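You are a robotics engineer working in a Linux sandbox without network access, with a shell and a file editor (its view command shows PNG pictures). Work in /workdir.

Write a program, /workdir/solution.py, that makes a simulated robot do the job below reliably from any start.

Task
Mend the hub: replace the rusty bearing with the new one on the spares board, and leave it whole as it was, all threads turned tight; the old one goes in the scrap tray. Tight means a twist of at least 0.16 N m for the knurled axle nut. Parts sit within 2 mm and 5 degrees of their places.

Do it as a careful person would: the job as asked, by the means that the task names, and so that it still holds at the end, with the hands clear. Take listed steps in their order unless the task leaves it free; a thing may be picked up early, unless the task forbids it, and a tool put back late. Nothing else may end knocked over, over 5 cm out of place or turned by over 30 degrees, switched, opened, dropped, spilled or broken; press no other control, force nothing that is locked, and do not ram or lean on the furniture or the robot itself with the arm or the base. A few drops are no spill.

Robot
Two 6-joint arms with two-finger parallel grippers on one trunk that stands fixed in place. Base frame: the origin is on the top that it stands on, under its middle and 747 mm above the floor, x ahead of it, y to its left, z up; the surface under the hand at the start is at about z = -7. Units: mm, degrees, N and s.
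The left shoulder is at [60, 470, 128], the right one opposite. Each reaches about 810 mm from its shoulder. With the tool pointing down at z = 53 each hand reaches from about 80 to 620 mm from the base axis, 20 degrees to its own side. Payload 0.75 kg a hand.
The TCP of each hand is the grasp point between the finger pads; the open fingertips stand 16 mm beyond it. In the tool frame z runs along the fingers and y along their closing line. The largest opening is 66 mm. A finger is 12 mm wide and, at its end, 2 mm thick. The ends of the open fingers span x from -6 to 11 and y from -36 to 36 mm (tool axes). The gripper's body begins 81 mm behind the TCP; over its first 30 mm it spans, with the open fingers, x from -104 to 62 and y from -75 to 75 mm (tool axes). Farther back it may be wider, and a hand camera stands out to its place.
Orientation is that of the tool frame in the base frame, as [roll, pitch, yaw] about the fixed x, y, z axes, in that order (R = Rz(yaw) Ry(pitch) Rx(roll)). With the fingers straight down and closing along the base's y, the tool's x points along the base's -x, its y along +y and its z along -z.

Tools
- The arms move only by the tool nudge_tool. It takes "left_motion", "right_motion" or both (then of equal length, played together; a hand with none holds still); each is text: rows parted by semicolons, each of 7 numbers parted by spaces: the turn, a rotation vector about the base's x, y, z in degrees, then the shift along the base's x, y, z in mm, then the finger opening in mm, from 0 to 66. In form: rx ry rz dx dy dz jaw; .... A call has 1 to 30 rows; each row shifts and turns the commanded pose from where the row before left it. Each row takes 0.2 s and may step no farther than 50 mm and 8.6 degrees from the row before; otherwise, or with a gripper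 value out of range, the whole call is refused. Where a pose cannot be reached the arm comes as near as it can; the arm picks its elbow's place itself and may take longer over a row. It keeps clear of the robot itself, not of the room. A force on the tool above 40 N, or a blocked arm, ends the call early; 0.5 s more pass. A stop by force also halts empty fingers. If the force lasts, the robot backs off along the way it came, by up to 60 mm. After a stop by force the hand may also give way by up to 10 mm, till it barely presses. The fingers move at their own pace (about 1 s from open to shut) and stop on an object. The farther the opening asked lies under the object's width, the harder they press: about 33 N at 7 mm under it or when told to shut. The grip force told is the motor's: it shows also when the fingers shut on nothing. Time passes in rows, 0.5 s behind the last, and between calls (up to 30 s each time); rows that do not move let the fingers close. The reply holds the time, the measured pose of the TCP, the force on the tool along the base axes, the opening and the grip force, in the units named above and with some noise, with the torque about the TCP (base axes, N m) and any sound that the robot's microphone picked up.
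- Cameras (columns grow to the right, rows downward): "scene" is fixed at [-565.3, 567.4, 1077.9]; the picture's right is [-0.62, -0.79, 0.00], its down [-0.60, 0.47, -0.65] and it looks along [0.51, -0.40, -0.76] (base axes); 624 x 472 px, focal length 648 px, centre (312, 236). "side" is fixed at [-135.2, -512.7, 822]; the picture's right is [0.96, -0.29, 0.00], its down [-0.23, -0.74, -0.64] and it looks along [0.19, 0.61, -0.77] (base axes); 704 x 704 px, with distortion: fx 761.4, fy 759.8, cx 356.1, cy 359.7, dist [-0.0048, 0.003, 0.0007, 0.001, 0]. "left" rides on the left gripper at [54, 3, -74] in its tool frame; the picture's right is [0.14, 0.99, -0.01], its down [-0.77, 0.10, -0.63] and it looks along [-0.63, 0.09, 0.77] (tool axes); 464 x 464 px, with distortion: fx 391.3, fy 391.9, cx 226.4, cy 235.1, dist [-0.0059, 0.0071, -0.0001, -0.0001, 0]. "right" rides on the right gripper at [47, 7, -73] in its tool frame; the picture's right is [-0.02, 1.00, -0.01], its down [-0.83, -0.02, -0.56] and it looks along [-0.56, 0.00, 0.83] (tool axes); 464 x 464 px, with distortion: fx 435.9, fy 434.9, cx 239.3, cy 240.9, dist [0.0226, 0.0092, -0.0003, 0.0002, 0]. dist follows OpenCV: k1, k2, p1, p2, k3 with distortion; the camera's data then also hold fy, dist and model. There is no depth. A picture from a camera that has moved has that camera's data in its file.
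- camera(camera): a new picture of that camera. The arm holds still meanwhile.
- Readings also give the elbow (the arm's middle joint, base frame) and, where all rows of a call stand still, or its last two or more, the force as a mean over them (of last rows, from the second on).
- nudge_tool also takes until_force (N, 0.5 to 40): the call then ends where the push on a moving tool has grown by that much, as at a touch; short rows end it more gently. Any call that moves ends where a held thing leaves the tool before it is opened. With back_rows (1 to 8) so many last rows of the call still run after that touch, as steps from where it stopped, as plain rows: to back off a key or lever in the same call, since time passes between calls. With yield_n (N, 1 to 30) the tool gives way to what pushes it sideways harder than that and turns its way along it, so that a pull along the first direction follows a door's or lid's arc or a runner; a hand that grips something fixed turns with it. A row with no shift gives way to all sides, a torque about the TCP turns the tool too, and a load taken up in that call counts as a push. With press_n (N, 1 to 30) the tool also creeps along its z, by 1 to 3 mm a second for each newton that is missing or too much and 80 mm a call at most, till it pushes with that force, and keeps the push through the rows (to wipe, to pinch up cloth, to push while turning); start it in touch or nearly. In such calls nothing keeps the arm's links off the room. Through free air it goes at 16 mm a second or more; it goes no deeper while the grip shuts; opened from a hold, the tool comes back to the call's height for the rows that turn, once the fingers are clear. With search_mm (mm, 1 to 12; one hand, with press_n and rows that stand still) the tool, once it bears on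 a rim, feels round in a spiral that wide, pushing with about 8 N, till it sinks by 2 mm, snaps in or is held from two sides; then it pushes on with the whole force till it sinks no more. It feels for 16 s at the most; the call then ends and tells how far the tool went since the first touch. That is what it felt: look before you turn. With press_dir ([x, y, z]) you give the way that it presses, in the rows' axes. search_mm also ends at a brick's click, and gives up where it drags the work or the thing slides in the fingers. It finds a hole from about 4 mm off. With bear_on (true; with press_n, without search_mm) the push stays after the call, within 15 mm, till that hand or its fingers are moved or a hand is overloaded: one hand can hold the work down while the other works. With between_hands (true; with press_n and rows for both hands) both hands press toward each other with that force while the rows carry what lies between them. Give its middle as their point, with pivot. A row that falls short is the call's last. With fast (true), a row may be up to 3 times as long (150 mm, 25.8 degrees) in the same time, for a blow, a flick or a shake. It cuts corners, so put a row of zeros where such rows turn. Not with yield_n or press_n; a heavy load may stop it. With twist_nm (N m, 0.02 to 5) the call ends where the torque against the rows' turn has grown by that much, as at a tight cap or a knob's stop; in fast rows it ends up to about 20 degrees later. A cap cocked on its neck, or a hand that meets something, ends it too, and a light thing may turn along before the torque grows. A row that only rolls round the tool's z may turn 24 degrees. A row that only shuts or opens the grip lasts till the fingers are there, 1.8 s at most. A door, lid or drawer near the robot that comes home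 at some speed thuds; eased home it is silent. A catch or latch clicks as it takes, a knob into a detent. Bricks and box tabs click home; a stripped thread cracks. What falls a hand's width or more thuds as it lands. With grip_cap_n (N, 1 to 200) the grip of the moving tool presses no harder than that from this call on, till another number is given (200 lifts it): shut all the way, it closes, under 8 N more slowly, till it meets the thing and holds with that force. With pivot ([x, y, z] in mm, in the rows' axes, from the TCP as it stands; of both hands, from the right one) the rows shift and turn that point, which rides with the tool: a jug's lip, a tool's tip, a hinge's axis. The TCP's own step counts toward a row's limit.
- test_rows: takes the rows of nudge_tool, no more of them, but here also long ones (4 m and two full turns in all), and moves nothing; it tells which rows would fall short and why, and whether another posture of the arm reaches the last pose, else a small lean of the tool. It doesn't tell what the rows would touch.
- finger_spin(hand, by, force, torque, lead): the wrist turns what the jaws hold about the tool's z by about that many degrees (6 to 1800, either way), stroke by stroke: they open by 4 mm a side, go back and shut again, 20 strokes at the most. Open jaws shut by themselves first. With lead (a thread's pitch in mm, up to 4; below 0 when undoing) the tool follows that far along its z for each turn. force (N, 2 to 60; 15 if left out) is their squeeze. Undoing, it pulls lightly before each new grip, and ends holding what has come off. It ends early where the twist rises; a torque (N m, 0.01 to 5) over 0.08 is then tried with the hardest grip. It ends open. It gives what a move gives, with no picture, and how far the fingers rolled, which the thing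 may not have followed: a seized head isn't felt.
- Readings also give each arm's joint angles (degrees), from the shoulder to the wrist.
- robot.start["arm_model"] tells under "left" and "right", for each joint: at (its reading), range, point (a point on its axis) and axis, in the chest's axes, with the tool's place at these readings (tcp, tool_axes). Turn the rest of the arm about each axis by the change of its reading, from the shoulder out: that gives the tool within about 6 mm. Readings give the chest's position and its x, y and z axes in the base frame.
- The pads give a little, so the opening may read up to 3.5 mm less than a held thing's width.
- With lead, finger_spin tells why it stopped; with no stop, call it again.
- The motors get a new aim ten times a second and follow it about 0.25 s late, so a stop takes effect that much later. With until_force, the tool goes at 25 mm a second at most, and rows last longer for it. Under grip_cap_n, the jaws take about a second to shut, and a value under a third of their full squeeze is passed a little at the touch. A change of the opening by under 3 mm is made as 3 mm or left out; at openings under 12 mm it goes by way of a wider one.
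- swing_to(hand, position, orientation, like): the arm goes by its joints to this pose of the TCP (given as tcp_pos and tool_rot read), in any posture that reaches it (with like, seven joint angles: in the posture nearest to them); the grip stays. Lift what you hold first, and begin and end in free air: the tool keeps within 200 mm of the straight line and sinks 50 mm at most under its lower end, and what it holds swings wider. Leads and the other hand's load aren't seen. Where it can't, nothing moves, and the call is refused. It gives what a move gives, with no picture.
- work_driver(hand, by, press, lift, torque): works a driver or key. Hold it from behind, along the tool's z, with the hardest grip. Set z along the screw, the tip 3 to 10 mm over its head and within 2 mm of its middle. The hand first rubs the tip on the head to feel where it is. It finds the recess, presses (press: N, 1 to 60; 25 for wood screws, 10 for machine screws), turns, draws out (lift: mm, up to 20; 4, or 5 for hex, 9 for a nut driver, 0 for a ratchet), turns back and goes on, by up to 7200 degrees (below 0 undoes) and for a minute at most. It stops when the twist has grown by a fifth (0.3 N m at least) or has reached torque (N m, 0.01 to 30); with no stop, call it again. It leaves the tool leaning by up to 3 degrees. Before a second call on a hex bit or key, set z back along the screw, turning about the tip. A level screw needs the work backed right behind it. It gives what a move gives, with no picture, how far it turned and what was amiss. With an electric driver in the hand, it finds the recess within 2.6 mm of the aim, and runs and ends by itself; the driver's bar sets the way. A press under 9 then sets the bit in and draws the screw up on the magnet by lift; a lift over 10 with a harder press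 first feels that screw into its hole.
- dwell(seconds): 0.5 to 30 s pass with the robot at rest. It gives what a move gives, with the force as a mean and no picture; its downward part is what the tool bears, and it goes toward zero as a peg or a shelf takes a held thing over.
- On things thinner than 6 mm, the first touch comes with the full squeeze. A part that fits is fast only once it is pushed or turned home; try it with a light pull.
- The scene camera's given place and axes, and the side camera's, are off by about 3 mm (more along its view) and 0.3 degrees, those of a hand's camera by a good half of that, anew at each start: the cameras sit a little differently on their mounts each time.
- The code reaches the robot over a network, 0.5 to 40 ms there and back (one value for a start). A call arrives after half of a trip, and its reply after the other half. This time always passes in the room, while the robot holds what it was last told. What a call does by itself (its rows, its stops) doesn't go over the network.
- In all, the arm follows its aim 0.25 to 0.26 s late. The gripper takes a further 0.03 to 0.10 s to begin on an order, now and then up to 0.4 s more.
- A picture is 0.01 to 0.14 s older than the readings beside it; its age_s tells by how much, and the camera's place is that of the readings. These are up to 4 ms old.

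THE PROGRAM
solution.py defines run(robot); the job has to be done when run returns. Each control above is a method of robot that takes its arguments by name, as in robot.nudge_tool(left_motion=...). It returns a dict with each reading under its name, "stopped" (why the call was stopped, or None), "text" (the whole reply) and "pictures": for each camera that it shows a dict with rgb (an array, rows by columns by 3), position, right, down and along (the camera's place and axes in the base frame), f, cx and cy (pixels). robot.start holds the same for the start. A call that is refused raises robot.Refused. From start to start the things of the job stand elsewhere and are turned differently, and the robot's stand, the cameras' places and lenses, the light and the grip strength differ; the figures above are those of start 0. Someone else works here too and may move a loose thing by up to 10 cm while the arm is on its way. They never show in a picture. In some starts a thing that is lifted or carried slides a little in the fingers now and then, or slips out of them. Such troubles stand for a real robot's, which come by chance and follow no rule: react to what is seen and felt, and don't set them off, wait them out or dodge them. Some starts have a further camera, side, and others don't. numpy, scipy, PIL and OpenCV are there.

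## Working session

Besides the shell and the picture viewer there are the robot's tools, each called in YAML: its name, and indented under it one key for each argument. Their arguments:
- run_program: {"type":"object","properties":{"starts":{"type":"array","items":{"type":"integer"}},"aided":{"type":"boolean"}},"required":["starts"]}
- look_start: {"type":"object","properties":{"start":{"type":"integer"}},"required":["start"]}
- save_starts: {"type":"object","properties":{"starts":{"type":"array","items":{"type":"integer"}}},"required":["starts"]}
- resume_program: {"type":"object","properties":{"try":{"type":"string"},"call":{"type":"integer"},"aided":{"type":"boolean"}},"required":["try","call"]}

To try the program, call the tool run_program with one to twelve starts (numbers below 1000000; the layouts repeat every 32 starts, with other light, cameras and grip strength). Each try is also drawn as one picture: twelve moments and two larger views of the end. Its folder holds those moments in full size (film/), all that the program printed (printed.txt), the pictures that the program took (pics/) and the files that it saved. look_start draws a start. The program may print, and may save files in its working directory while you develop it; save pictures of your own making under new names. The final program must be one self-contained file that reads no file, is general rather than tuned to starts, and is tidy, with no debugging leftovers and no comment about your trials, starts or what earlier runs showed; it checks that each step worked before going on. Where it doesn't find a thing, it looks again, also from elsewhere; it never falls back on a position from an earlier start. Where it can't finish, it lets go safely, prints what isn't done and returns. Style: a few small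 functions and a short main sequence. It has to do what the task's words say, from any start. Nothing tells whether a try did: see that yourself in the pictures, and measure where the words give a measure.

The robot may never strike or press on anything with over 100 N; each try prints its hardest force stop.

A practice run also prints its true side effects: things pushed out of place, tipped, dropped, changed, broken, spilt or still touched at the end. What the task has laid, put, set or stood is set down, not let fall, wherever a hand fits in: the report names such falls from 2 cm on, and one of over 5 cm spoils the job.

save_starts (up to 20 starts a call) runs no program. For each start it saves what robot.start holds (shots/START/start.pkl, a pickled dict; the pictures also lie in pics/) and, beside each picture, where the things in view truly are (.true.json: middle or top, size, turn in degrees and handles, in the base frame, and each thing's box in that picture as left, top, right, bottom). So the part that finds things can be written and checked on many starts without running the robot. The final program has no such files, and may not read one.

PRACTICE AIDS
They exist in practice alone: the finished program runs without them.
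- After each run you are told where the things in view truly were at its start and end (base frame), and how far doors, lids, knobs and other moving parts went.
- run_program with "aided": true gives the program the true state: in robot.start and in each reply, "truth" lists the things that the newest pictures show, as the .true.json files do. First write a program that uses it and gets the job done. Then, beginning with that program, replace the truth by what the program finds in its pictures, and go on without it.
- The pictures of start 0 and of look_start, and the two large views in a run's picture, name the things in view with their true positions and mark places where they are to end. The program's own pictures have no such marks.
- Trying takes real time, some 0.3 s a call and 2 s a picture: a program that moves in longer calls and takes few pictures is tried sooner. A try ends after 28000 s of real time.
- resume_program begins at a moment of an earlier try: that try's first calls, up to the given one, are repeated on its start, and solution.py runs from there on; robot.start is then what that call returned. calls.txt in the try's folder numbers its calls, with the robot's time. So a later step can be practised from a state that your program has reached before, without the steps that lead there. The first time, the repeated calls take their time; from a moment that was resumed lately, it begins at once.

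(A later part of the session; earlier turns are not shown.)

View /workdir/tmp/m1.png

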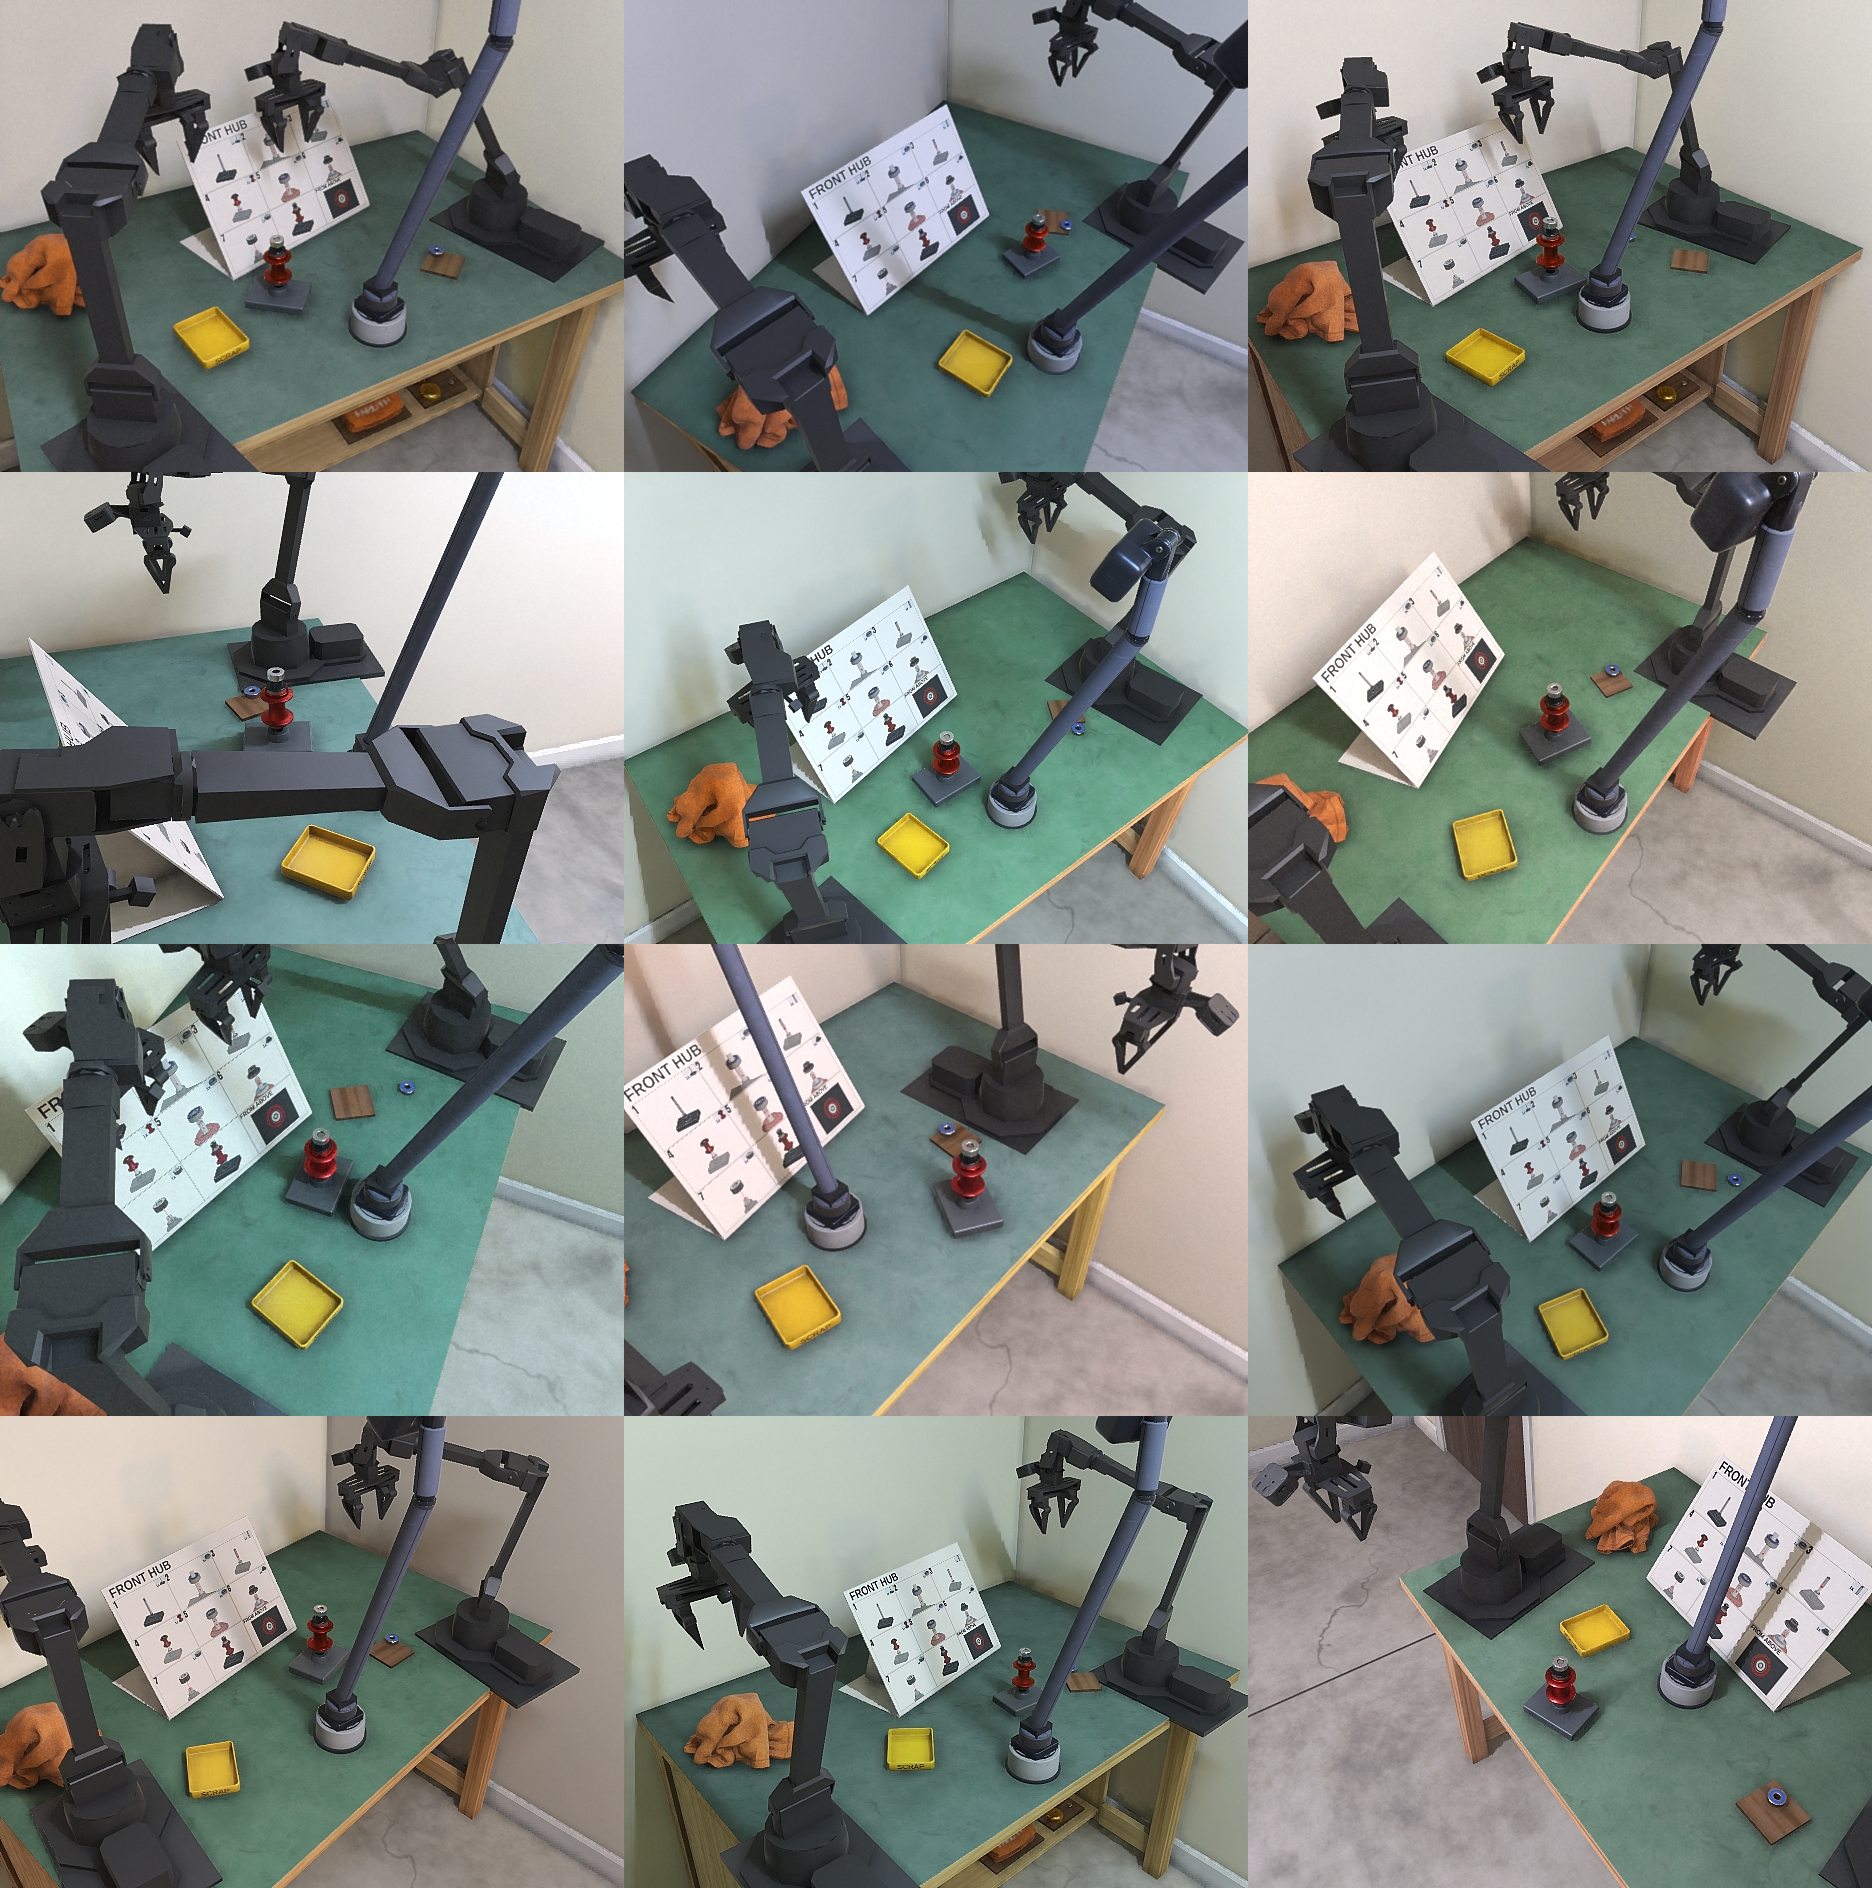

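```bash
cd /workdir && cat > tmp/tab.py <<'E'
import json,pickle,numpy as np,os
for i in range(32):
    s=pickle.load(open(f'shots/{i}/start.pkl','rb'))
    T={}
    for c in s['pictures']:
        d=json.load(open(f'shots/{i}/pics/000_{c}.true.json'))
        for t in d['things']:
            n=t['name']
            if 'centre' not in t: n+='_top'; t['centre']=t['top']
            if 'bearing' in n:
                z=t['centre'][2]
                n+= '_new' if z<30 else '_lo' if z<80 else '_hi'
            T[n]=t
    f=lambda n: (str([int(x) for x in T[n]['centre']])+'/%d'%T[n].get('yaw',0)) if n in T else '-'
    print(i,'side' in s['pictures'],'hub',f('axle stand'),T['axle stand']['size'][2],'new',f('bearing_new'),'brd',f('spares board'),'tray',f('scrap tray_top'),'leaf',f('hub leaflet'),'sh',f('orange t-shirt'),[n for n in T if 'bearing' in n and 'new' not in n], 'nut-top', T['knurled axle nut']['foot_top_z'][1]-T['axle stand']['foot_top_z'][1], 'gap',T['knurled axle nut']['foot_top_z'][0]-T['dust cap']['foot_top_z'][1],[n for n in T if n.split('_')[0] not in ('axle stand','bearing','rusty bearing','spares board','scrap tray','hub leaflet','orange t-shirt','hub shell','dust cap','knurled axle nut')])
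    print('      L',s['left_tcp_pos'],s['left_tool_rot'],'R',s['right_tcp_pos'],s['right_tool_rot'])
E
python3 tmp/tab.py
```

```text
0 True hub [124, -10, 66]/-114 147.0 new [26, -232, 6]/-92 brd [49, -253, -3]/-74 tray [31, 247, -4]/138 leaf [358, -44, 125]/-74 sh [358, 458, 25]/0 ['bearing_hi'] nut-top 5.0 gap 4.0 []
      L [272.8, 225.8, 313.2] [179.3, -0.5, 179.9] R [282.3, -60.0, 268.4] [-179.1, -0.5, -179.7]
1 True hub [188, 82, 68]/-145 143.0 new [67, -260, 9]/52 brd [37, -245, 1]/-66 tray [180, 251, 0]/84 leaf [397, -95, 129]/-89 sh [525, 384, 29]/0 ['rusty bearing_hi'] nut-top 2.0 gap 1.0 []
      L [277.7, 219.8, 321.5] [179.3, -0.5, 179.9] R [284.5, -45.3, 268.6] [-179.1, -0.5, -179.7]
2 True hub [181, -166, 67]/-102 138.0 new [181, -310, 11]/158 brd [217, -305, 2]/-55 tray [88, 135, 2]/100 leaf - sh [295, 445, 30]/0 ['bearing_hi'] nut-top 1.0 gap 0.0 []
      L [396.5, 469.3, 289.4] [179.9, -0.8, 180.0] R [347.1, -466.9, 294.2] [-179.8, -0.8, 179.9]
3 True hub [148, -17, 72]/-107 156.0 new [126, -285, -1]/-73 brd - tray [90, 241, -2]/91 leaf [381, -22, 126]/-91 sh [441, 346, 26]/0 ['bearing_hi'] nut-top 3.0 gap 2.0 []
      L [334.8, 250.4, 280.5] [179.4, -0.6, 179.9] R [272.6, -92.1, 278.9] [-179.2, -0.5, -179.8]
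4 True hub [128, -162, 73]/-11 160.0 new [147, -337, 7]/35 brd [157, -305, -2]/-72 tray [114, 152, -3]/50 leaf [419, -3, 126]/-77 sh [398, 435, 26]/0 ['bearing_hi'] nut-top 6.0 gap 5.0 []
      L [396.9, 469.9, 278.5] [179.8, -0.7, 179.7] R [304.4, -330.1, 283.6] [-179.5, -0.7, -180.0]
5 True hub [147, 40, 75]/-103 153.0 new [12, -276, 3]/-176 brd [65, -305, 2]/-42 tray [88, 210, 2]/89 leaf [389, 37, 131]/-88 sh [448, 411, 30]/0 ['bearing_hi'] nut-top 2.0 gap 2.0 []
      L [277.7, 312.9, 323.5] [179.7, -0.6, 179.9] R [300.6, -469.5, 325.0] [-180.0, -0.6, -180.0]
6 True hub [178, -79, 79]/-111 160.0 new [199, -321, 13]/72 brd [185, -297, 3]/-113 tray [118, 199, 3]/58 leaf - sh [438, 413, 32]/0 ['rusty bearing_hi'] nut-top 4.0 gap 4.0 []
      L [396.5, 470.3, 283.7] [180.0, -0.8, 179.9] R [391.3, -442.6, 289.3] [-179.8, -0.8, 179.9]
7 True hub [118, 0, 67]/-81 146.0 new [81, -286, -1]/-135 brd [159, -197, -2]/-51 tray [34, 216, -2]/80 leaf [349, 53, 126]/-101 sh [289, 510, 26]/0 ['bearing_hi'] nut-top 2.0 gap 2.0 []
      L [291.6, 199.9, 270.0] [179.2, -0.6, 179.9] R [285.8, -43.1, 268.7] [-179.1, -0.5, -179.7]
8 True hub [159, 177, 76]/146 156.0 new [9, 315, 12]/94 brd [34, 309, 3]/80 tray [73, -161, 2]/-107 leaf - sh - ['bearing_hi'] nut-top 3.0 gap 4.0 []
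      L [322.5, 389.4, 285.4] [179.8, -0.7, 179.9] R [300.4, -469.6, 324.4] [-180.0, -0.7, 180.0]
9 True hub [167, 61, 75]/-94 157.0 new [40, -294, 1]/20 brd [115, -250, 0]/-59 tray [90, 253, 0]/66 leaf - sh [376, 450, 28]/0 ['bearing_hi'] nut-top 3.0 gap 3.0 []
      L [403.0, 425.9, 283.2] [179.8, -0.9, -180.0] R [300.1, -470.5, 324.5] [-179.9, -0.7, -179.9]
10 True hub [208, -99, 71]/-67 156.0 new [174, -292, 6]/74 brd [149, -263, -3]/-82 tray [59, 264, -3]/67 leaf [389, 93, 125]/-74 sh [283, 512, 25]/0 ['rusty bearing_hi'] nut-top 4.0 gap 4.0 []
      L [396.2, 469.8, 272.8] [179.8, -0.8, -179.9] R [292.8, -298.3, 279.3] [-179.7, -0.8, 180.0]
11 True hub [178, -152, 64]/-94 137.0 new [204, -359, 0]/-133 brd [146, -327, 0]/-34 tray [190, 161, -1]/53 leaf [448, -78, 128]/-77 sh [433, 417, 28]/0 ['bearing_hi'] nut-top 1.0 gap 1.0 []
      L [300.5, 470.4, 324.9] [-179.9, -0.6, 180.0] R [336.0, -394.4, 335.4] [-179.8, -0.9, -179.9]
12 True hub [205, -134, 67]/95 141.0 new [103, 250, 9]/-104 brd [123, 258, 0]/73 tray [14, -218, 0]/-108 leaf - sh - ['rusty bearing_hi'] nut-top 1.0 gap 1.0 []
      L [300.4, 470.2, 322.1] [-179.9, -0.7, 180.0] R [341.0, -471.7, 326.4] [-179.9, -0.7, 180.0]
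13 True hub [132, 46, 72]/-53 152.0 new [209, -228, 10]/-138 brd [193, -223, 1]/-77 tray [144, 214, 0]/94 leaf [494, 27, 129]/-93 sh [412, 505, 29]/0 ['rusty bearing_hi'] nut-top 4.0 gap 4.0 []
      L [285.4, 209.1, 278.4] [179.4, -0.5, 179.8] R [286.9, -35.2, 276.9] [-179.1, -0.5, -179.7]
14 True hub [121, -66, 70]/-119 143.0 new [202, -278, 12]/144 brd [214, -267, 3]/-73 tray [266, 227, 2]/71 leaf [461, -107, 131]/-96 sh - ['bearing_hi', 'rusty bearing_lo'] nut-top 4.0 gap 3.0 []
      L [276.4, 81.4, 271.6] [179.2, -0.4, 179.7] R [328.1, -258.2, 271.7] [-179.4, -0.7, -179.9]
15 True hub [158, 18, 78]/-106 156.0 new [180, -187, 5]/-122 brd [241, -286, 3]/-94 tray [219, 226, 3]/37 leaf [479, -57, 132]/-103 sh [487, 486, 32]/0 ['rusty bearing_hi'] nut-top 3.0 gap 2.0 []
      L [310.1, 169.3, 285.4] [179.2, -0.6, 179.8] R [269.4, -102.4, 284.9] [-179.1, -0.5, -179.8]
16 True hub [156, -104, 70]/-67 149.0 new [98, -252, 1]/99 brd [67, -316, 0]/-117 tray [179, 205, 0]/81 leaf [395, -13, 128]/-101 sh [466, 372, 28]/0 ['bearing_hi'] nut-top 1.0 gap 1.0 []
      L [395.8, 471.0, 268.8] [-179.9, -0.9, 180.0] R [350.2, -371.0, 275.2] [-179.8, -0.8, -179.9]
17 True hub [69, -148, 70]/-99 141.0 new [181, -376, 11]/-157 brd [156, -331, 3]/-106 tray [193, 141, 3]/77 leaf [463, -97, 132]/-104 sh [488, 369, 32]/0 ['rusty bearing_hi'] nut-top 4.0 gap 3.0 []
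      L [300.7, 469.6, 324.6] [179.9, -0.6, -179.9] R [271.3, -319.1, 363.8] [-179.5, -0.5, -179.9]
18 True hub [142, -26, 75]/-19 153.0 new [90, -344, 4]/-6 brd [151, -310, 2]/-112 tray [176, 177, 2]/75 leaf [425, -151, 131]/-96 sh [516, 343, 31]/0 ['rusty bearing_hi'] nut-top 1.0 gap 1.0 []
      L [285.7, 40.7, 280.4] [179.1, -0.4, 179.7] R [290.4, -200.0, 281.1] [-179.4, -0.7, -179.7]
19 True hub [150, -143, 69]/-24 149.0 new [259, -283, 7]/98 brd [222, -294, -2]/-38 tray [50, 178, -2]/76 leaf - sh [317, 489, 27]/0 ['rusty bearing_hi'] nut-top 2.0 gap 2.0 []
      L [300.5, 469.8, 324.3] [179.9, -0.7, 179.9] R [287.1, -436.9, 339.1] [-179.7, -0.8, 179.7]
20 True hub [166, -60, 64]/-156 142.0 new [118, -245, 5]/7 brd [108, -242, -4]/-89 tray [174, 237, -4]/70 leaf [421, -71, 125]/-103 sh [478, 419, 25]/0 ['rusty bearing_hi'] nut-top 3.0 gap 2.0 []
      L [395.6, 470.4, 259.0] [-179.9, -0.9, 180.0] R [332.9, -250.9, 265.2] [-179.5, -0.8, -179.7]
21 True hub [200, -38, 66]/-98 138.0 new [183, -331, 10]/-74 brd [159, -300, 1]/-88 tray [199, 150, 0]/96 leaf [430, -155, 129]/-107 sh [448, 381, 29]/0 ['bearing_hi', 'rusty bearing_lo'] nut-top 1.0 gap 0.0 []
      L [327.8, 131.2, 264.8] [179.3, -0.5, 179.7] R [329.3, -126.2, 264.8] [-179.3, -0.4, -179.8]
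22 True hub [139, -29, 65]/-69 145.0 new [108, -203, 5]/-136 brd [129, -226, -3]/-103 tray [10, 292, -3]/87 leaf [407, 96, 125]/-73 sh - ['rusty bearing_hi'] nut-top 4.0 gap 3.0 []
      L [335.8, 107.5, 266.4] [179.2, -0.6, 179.7] R [327.8, -128.6, 267.1] [-179.4, -0.6, -179.6]
23 True hub [180, 53, 72]/-103 150.0 new [81, -230, 9]/-107 brd [91, -259, 0]/-74 tray [124, 203, 0]/84 leaf [430, -61, 129]/-88 sh [495, 436, 29]/0 ['rusty bearing_hi'] nut-top 1.0 gap 1.0 []
      L [271.3, 227.6, 316.9] [179.3, -0.5, 179.9] R [277.8, -78.9, 276.2] [-179.2, -0.5, -179.7]
24 True hub [68, -141, 70]/-122 148.0 new [223, -225, 8]/-33 brd [188, -258, 0]/-102 tray [135, 258, 0]/52 leaf - sh [416, 481, 28]/0 ['bearing_hi'] nut-top 2.0 gap 1.0 []
      L [396.3, 471.1, 268.7] [180.0, -0.9, -180.0] R [243.9, -376.8, 275.2] [-179.7, -0.7, 180.0]
25 True hub [171, -46, 71]/86 146.0 new [76, 322, 3]/116 brd [150, 245, 2]/83 tray [14, -199, 1]/-116 leaf - sh - ['bearing_hi'] nut-top 1.0 gap 1.0 []
      L [300.3, 470.2, 309.8] [179.9, -0.7, 179.7] R [306.0, -284.9, 315.0] [-179.5, -0.4, -179.9]
26 True hub [236, 90, 74]/-40 160.0 new [206, -296, 7]/21 brd [217, -279, -2]/-67 tray [162, 250, -2]/108 leaf [461, 39, 127]/-94 sh [413, 478, 26]/0 ['rusty bearing_hi'] nut-top 2.0 gap 2.0 []
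      L [324.3, 263.9, 284.8] [179.4, -0.6, 179.9] R [284.9, -47.8, 283.7] [-179.2, -0.4, -179.7]
27 True hub [191, 0, 61]/-109 140.0 new [213, -192, 0]/22 brd [205, -241, -6]/-112 tray [86, 216, -5]/113 leaf [401, 117, 123]/-71 sh - ['rusty bearing_hi'] nut-top 1.0 gap 0.0 []
      L [262.2, 119.5, 290.4] [179.3, -0.5, 179.6] R [323.0, -140.8, 260.3] [-179.4, -0.5, -179.8]
28 True hub [144, 60, 73]/-91 153.0 new [186, -235, 9]/-98 brd [175, -205, 0]/-103 tray [128, 282, 0]/105 leaf [423, 163, 129]/-70 sh [380, 544, 28]/0 ['bearing_hi'] nut-top 2.0 gap 2.0 []
      L [297.5, 346.9, 325.9] [179.6, -0.6, -179.9] R [300.4, -469.7, 324.6] [-180.0, -0.7, -180.0]
29 True hub [171, -84, 64]/-17 143.0 new [117, -301, -2]/144 brd [179, -340, -3]/-109 tray [152, 80, -3]/71 leaf [418, -131, 126]/-118 sh [518, 300, 25]/0 ['bearing_hi'] nut-top 4.0 gap 4.0 []
      L [396.4, 469.8, 261.3] [179.8, -0.7, 179.7] R [321.7, -265.9, 266.0] [-179.4, -0.8, -179.8]
30 True hub [104, 110, 76]/-94 161.0 new [110, -240, 8]/-99 brd [127, -239, -1]/-82 tray [179, 278, -1]/103 leaf [441, -19, 128]/-109 sh [466, 463, 28]/0 ['rusty bearing_hi'] nut-top 2.0 gap 1.0 []
      L [286.5, 304.3, 349.2] [179.6, -0.6, 179.9] R [300.6, -470.0, 324.7] [-179.9, -0.7, -179.9]
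31 True hub [169, -123, 63]/-82 143.0 new [237, -378, 4]/-111 brd [207, -341, -5]/-103 tray [80, 185, -5]/130 leaf [394, 74, 124]/-59 sh [292, 439, 24]/0 ['bearing_hi'] nut-top 2.0 gap 2.0 []
      L [395.9, 469.8, 259.1] [179.8, -0.9, 179.7] R [365.9, -379.8, 265.3] [-179.7, -0.7, -180.0]
```

```bash
cd /workdir && python3 -c "
import cv2, numpy as np,os
ims=[cv2.resize(cv2.imread(f'shots/{i}/pics/000_side.png'),(470,470),interpolation=cv2.INTER_AREA) for i in range(1,32) if os.path.exists(f'shots/{i}/pics/000_side.png')][:16]
rows=[np.hstack(ims[i:i+4]) for i in range(0,16,4)]
cv2.imwrite('tmp/m1.png',np.vstack(rows))
"
```

```text
(no output)
```

View /workdir/tmp/m1.png

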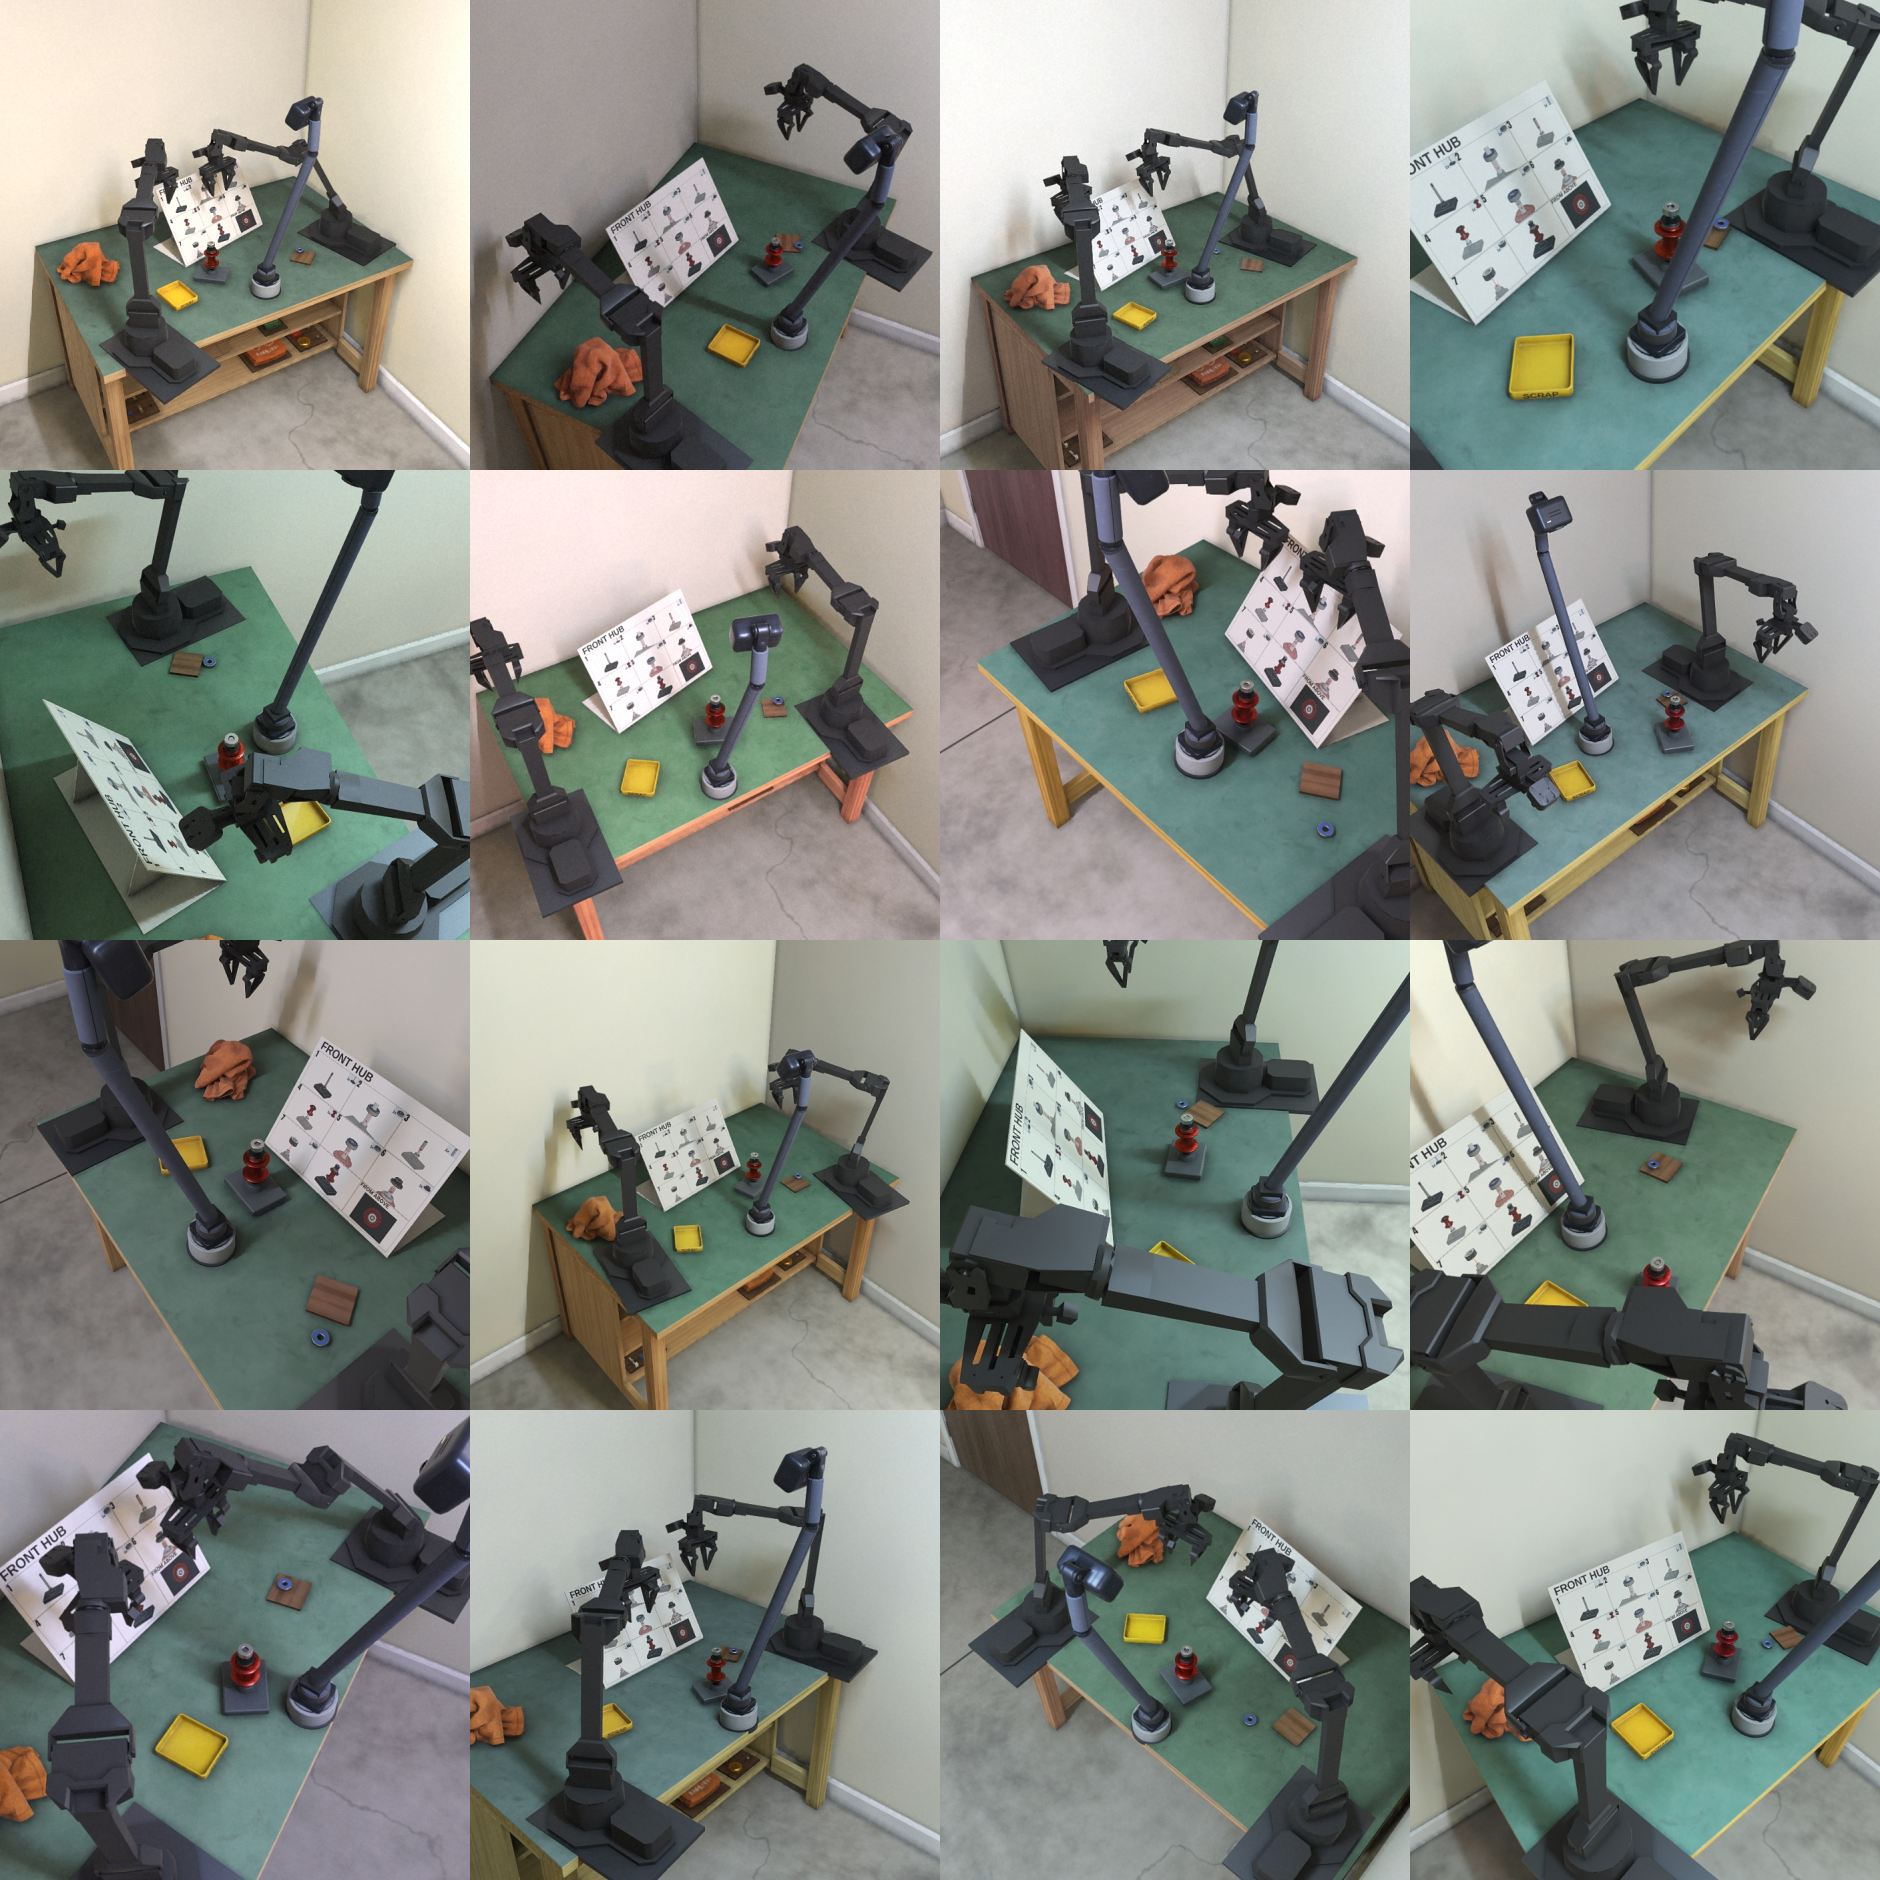

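```bash
cd /workdir && python3 -c "
import cv2, numpy as np,os
ims=[]
for i,c in [(1,'right'),(3,'right'),(7,'right'),(13,'right'),(14,'left'),(18,'left'),(21,'right'),(22,'left'),(26,'right'),(27,'left'),(15,'right'),(18,'right')]:
    ims.append(cv2.rotate(cv2.imread(f'shots/{i}/pics/000_{c}.png'),cv2.ROTATE_180)); print(ims[-1].shape)
rows=[np.hstack(ims[i:i+4]) for i in range(0,12,4)]
cv2.imwrite('tmp/m1.png',np.vstack(rows))
im=cv2.imread('shots/4/pics/000_side.png')[110:500,0:350]
cv2.imwrite('tmp/m2.png',cv2.resize(im,None,fx=3,fy=3,interpolation=cv2.INTER_CUBIC))
"
```

```text
(464, 464, 3)
(464, 464, 3)
(464, 464, 3)
(464, 464, 3)
(464, 464, 3)
(464, 464, 3)
(464, 464, 3)
(464, 464, 3)
(464, 464, 3)
(464, 464, 3)
(464, 464, 3)
(464, 464, 3)
```

View /workdir/tmp/m1.png

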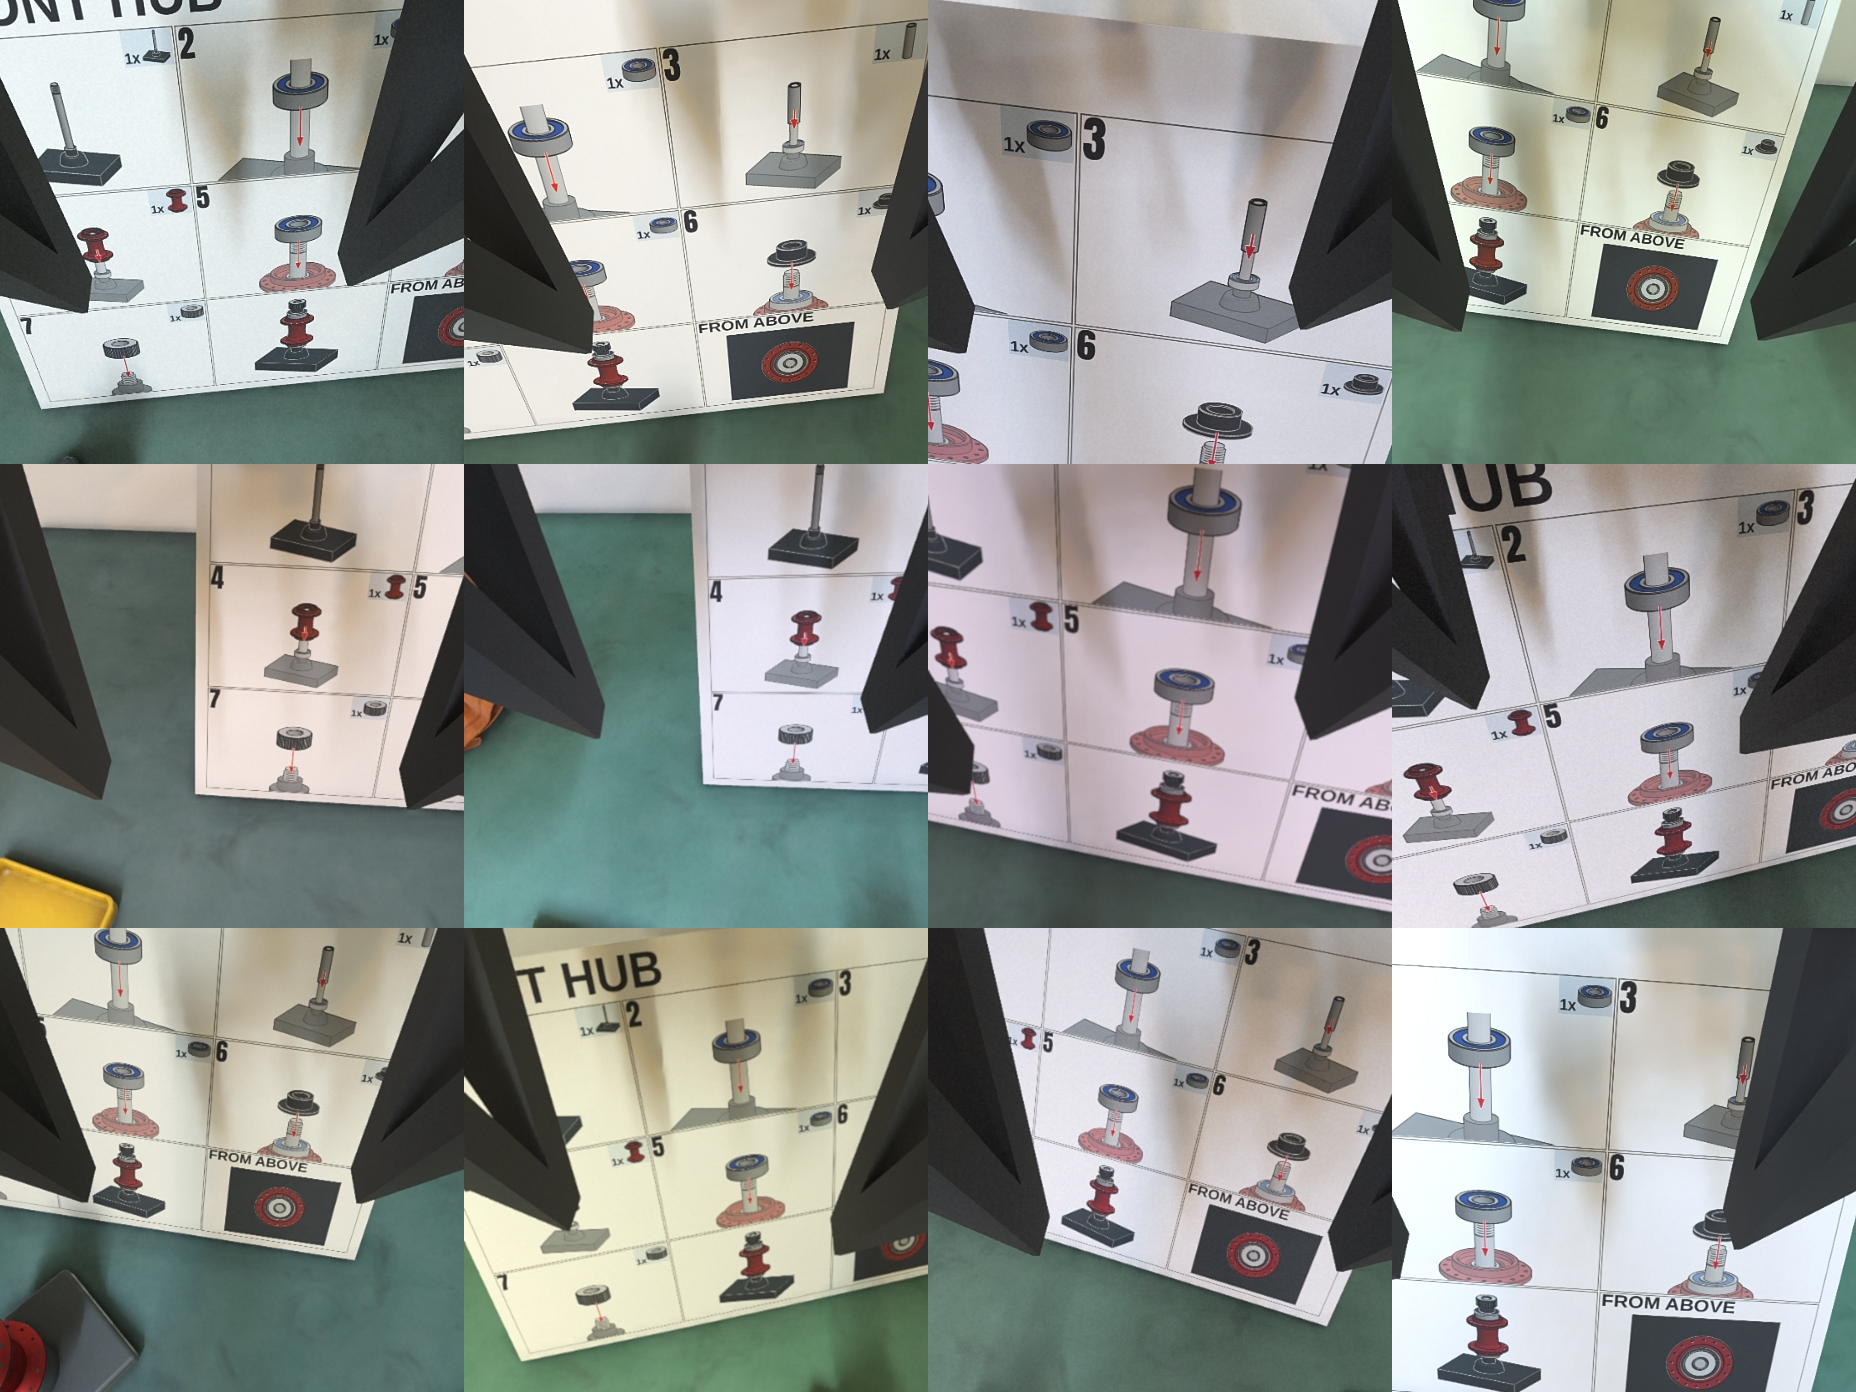

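View /workdir/tmp/m2.png

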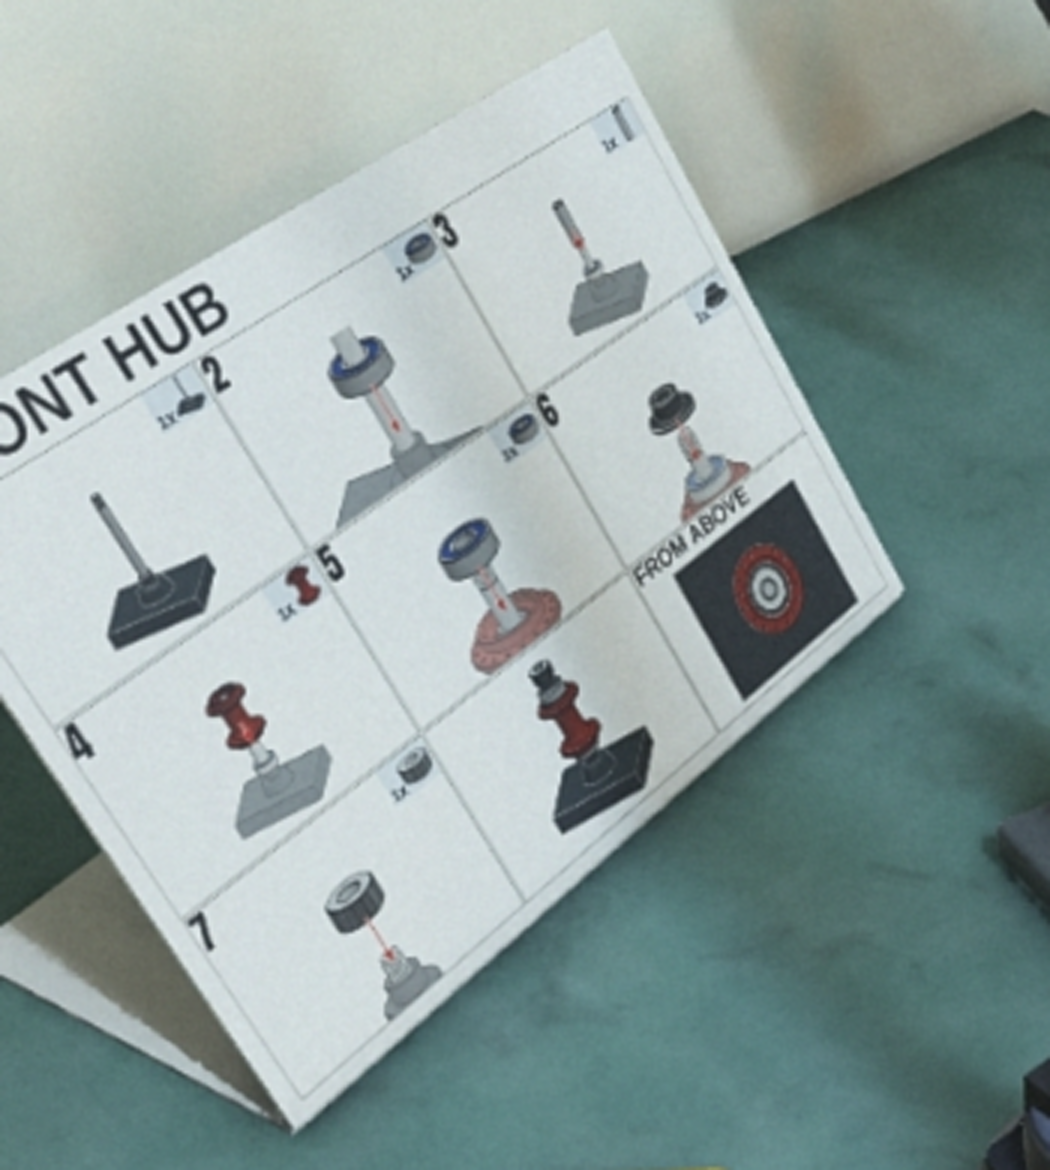

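```bash
mkdir -p /workdir/dev && cd /workdir && cat > dev/base.py <<'E'
import numpy as np, pickle, time, cv2
from scipy.spatial.transform import Rotation as Rot
np.set_printoptions(precision=2, suppress=True, linewidth=200)

class Log:
    def __init__(s, robot):
        s.r = robot; s.start = robot.start; s.Refused = robot.Refused; s.log = []; s.last = robot.start
    def __getattr__(s, name):
        f = getattr(s.r, name)
        def g(**k):
            o = f(**k)
            s.log.append((name, k, {a: (b if a != 'pictures' else {c: {x: y for x, y in p.items() if x != 'rgb'} for c, p in b.items()}) for a, b in o.items()}))
            if 'right_tcp_pos' in o: s.last = o
            pickle.dump(s.log, open('log.pkl', 'wb'))
            return o
        return g

def pose(o, h):
    return np.array(o[h + '_tcp_pos']), Rot.from_euler('xyz', o[h + '_tool_rot'], degrees=True)

def down(yaw):
    return Rot.from_euler('xyz', [180, 0, 180 + yaw], degrees=True)

def show(tag, o, h):
    print(tag, 't', o['time_s'], o[h + '_tcp_pos'], o[h + '_tool_rot'], 'F', o[h + '_force'], 'M', o[h + '_moment'], 'g', o[h + '_grip_width'], o[h + '_finger_force'], 'stop', o['stopped'], list(o.get('pictures', {})))

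def rel(r, h, d=(0, 0, 0), rv=(0, 0, 0), jaw=66, n=None, hold=0, **k):
    d = np.array(d, float); rv = np.array(rv, float)
    n = n or max(1, int(np.ceil(max(np.linalg.norm(d) / 25, np.linalg.norm(rv) / 8))))
    rows = [' '.join('%.3f' % v for v in (*(rv / n), *(d / n), jaw))] * n + ['0 0 0 0 0 0 %.2f' % jaw] * hold
    return r.nudge_tool(**{h + '_motion': ';'.join(rows)}, **k)

def goto(r, h, p, R, jaw=66, **k):
    p0, R0 = pose(r.last, h)
    return rel(r, h, np.array(p) - p0, (R * R0.inv()).as_rotvec(degrees=True), jaw, **k)
E
cat > dev/e1.py <<'E'
def run(robot):
    r = Log(robot); h = 'right'
    print([a for a in dir(robot) if not a.startswith('_')])
    show('s', r.last, h)
    o = goto(r, h, [124, -10, 270], down(0)); show('a', o, h); print(o['text']); print(o.keys())
    o = r.camera(camera=h); print(o['text']); print(o.get('truth'))
    for i in range(3):
        show('zero', rel(r, h), h)
    for z in (230, 190, 170):
        show('z%d' % z, goto(r, h, [124, -10, z], down(0)), h); r.camera(camera=h)
    for yaw in (-40, 40, 0):
        show('yaw%d' % yaw, goto(r, h, [124, -10, 185], down(yaw)), h); r.camera(camera=h)
    for ax in range(3):
        for sg in (1, 1, 1, 1, 1, -1, -1, -1, -1, -1):
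            d = np.zeros(3); d[ax] = sg
            show('step%s' % d, rel(r, h, d), h)
    for jaw in (40, 30, 20, 0):
        show('jaw', rel(r, h, jaw=jaw), h); r.camera(camera=h)
    r.camera(camera='side'); r.camera(camera='scene')
E
cat dev/base.py dev/e1.py > solution.py
```

```text
(no output)
```

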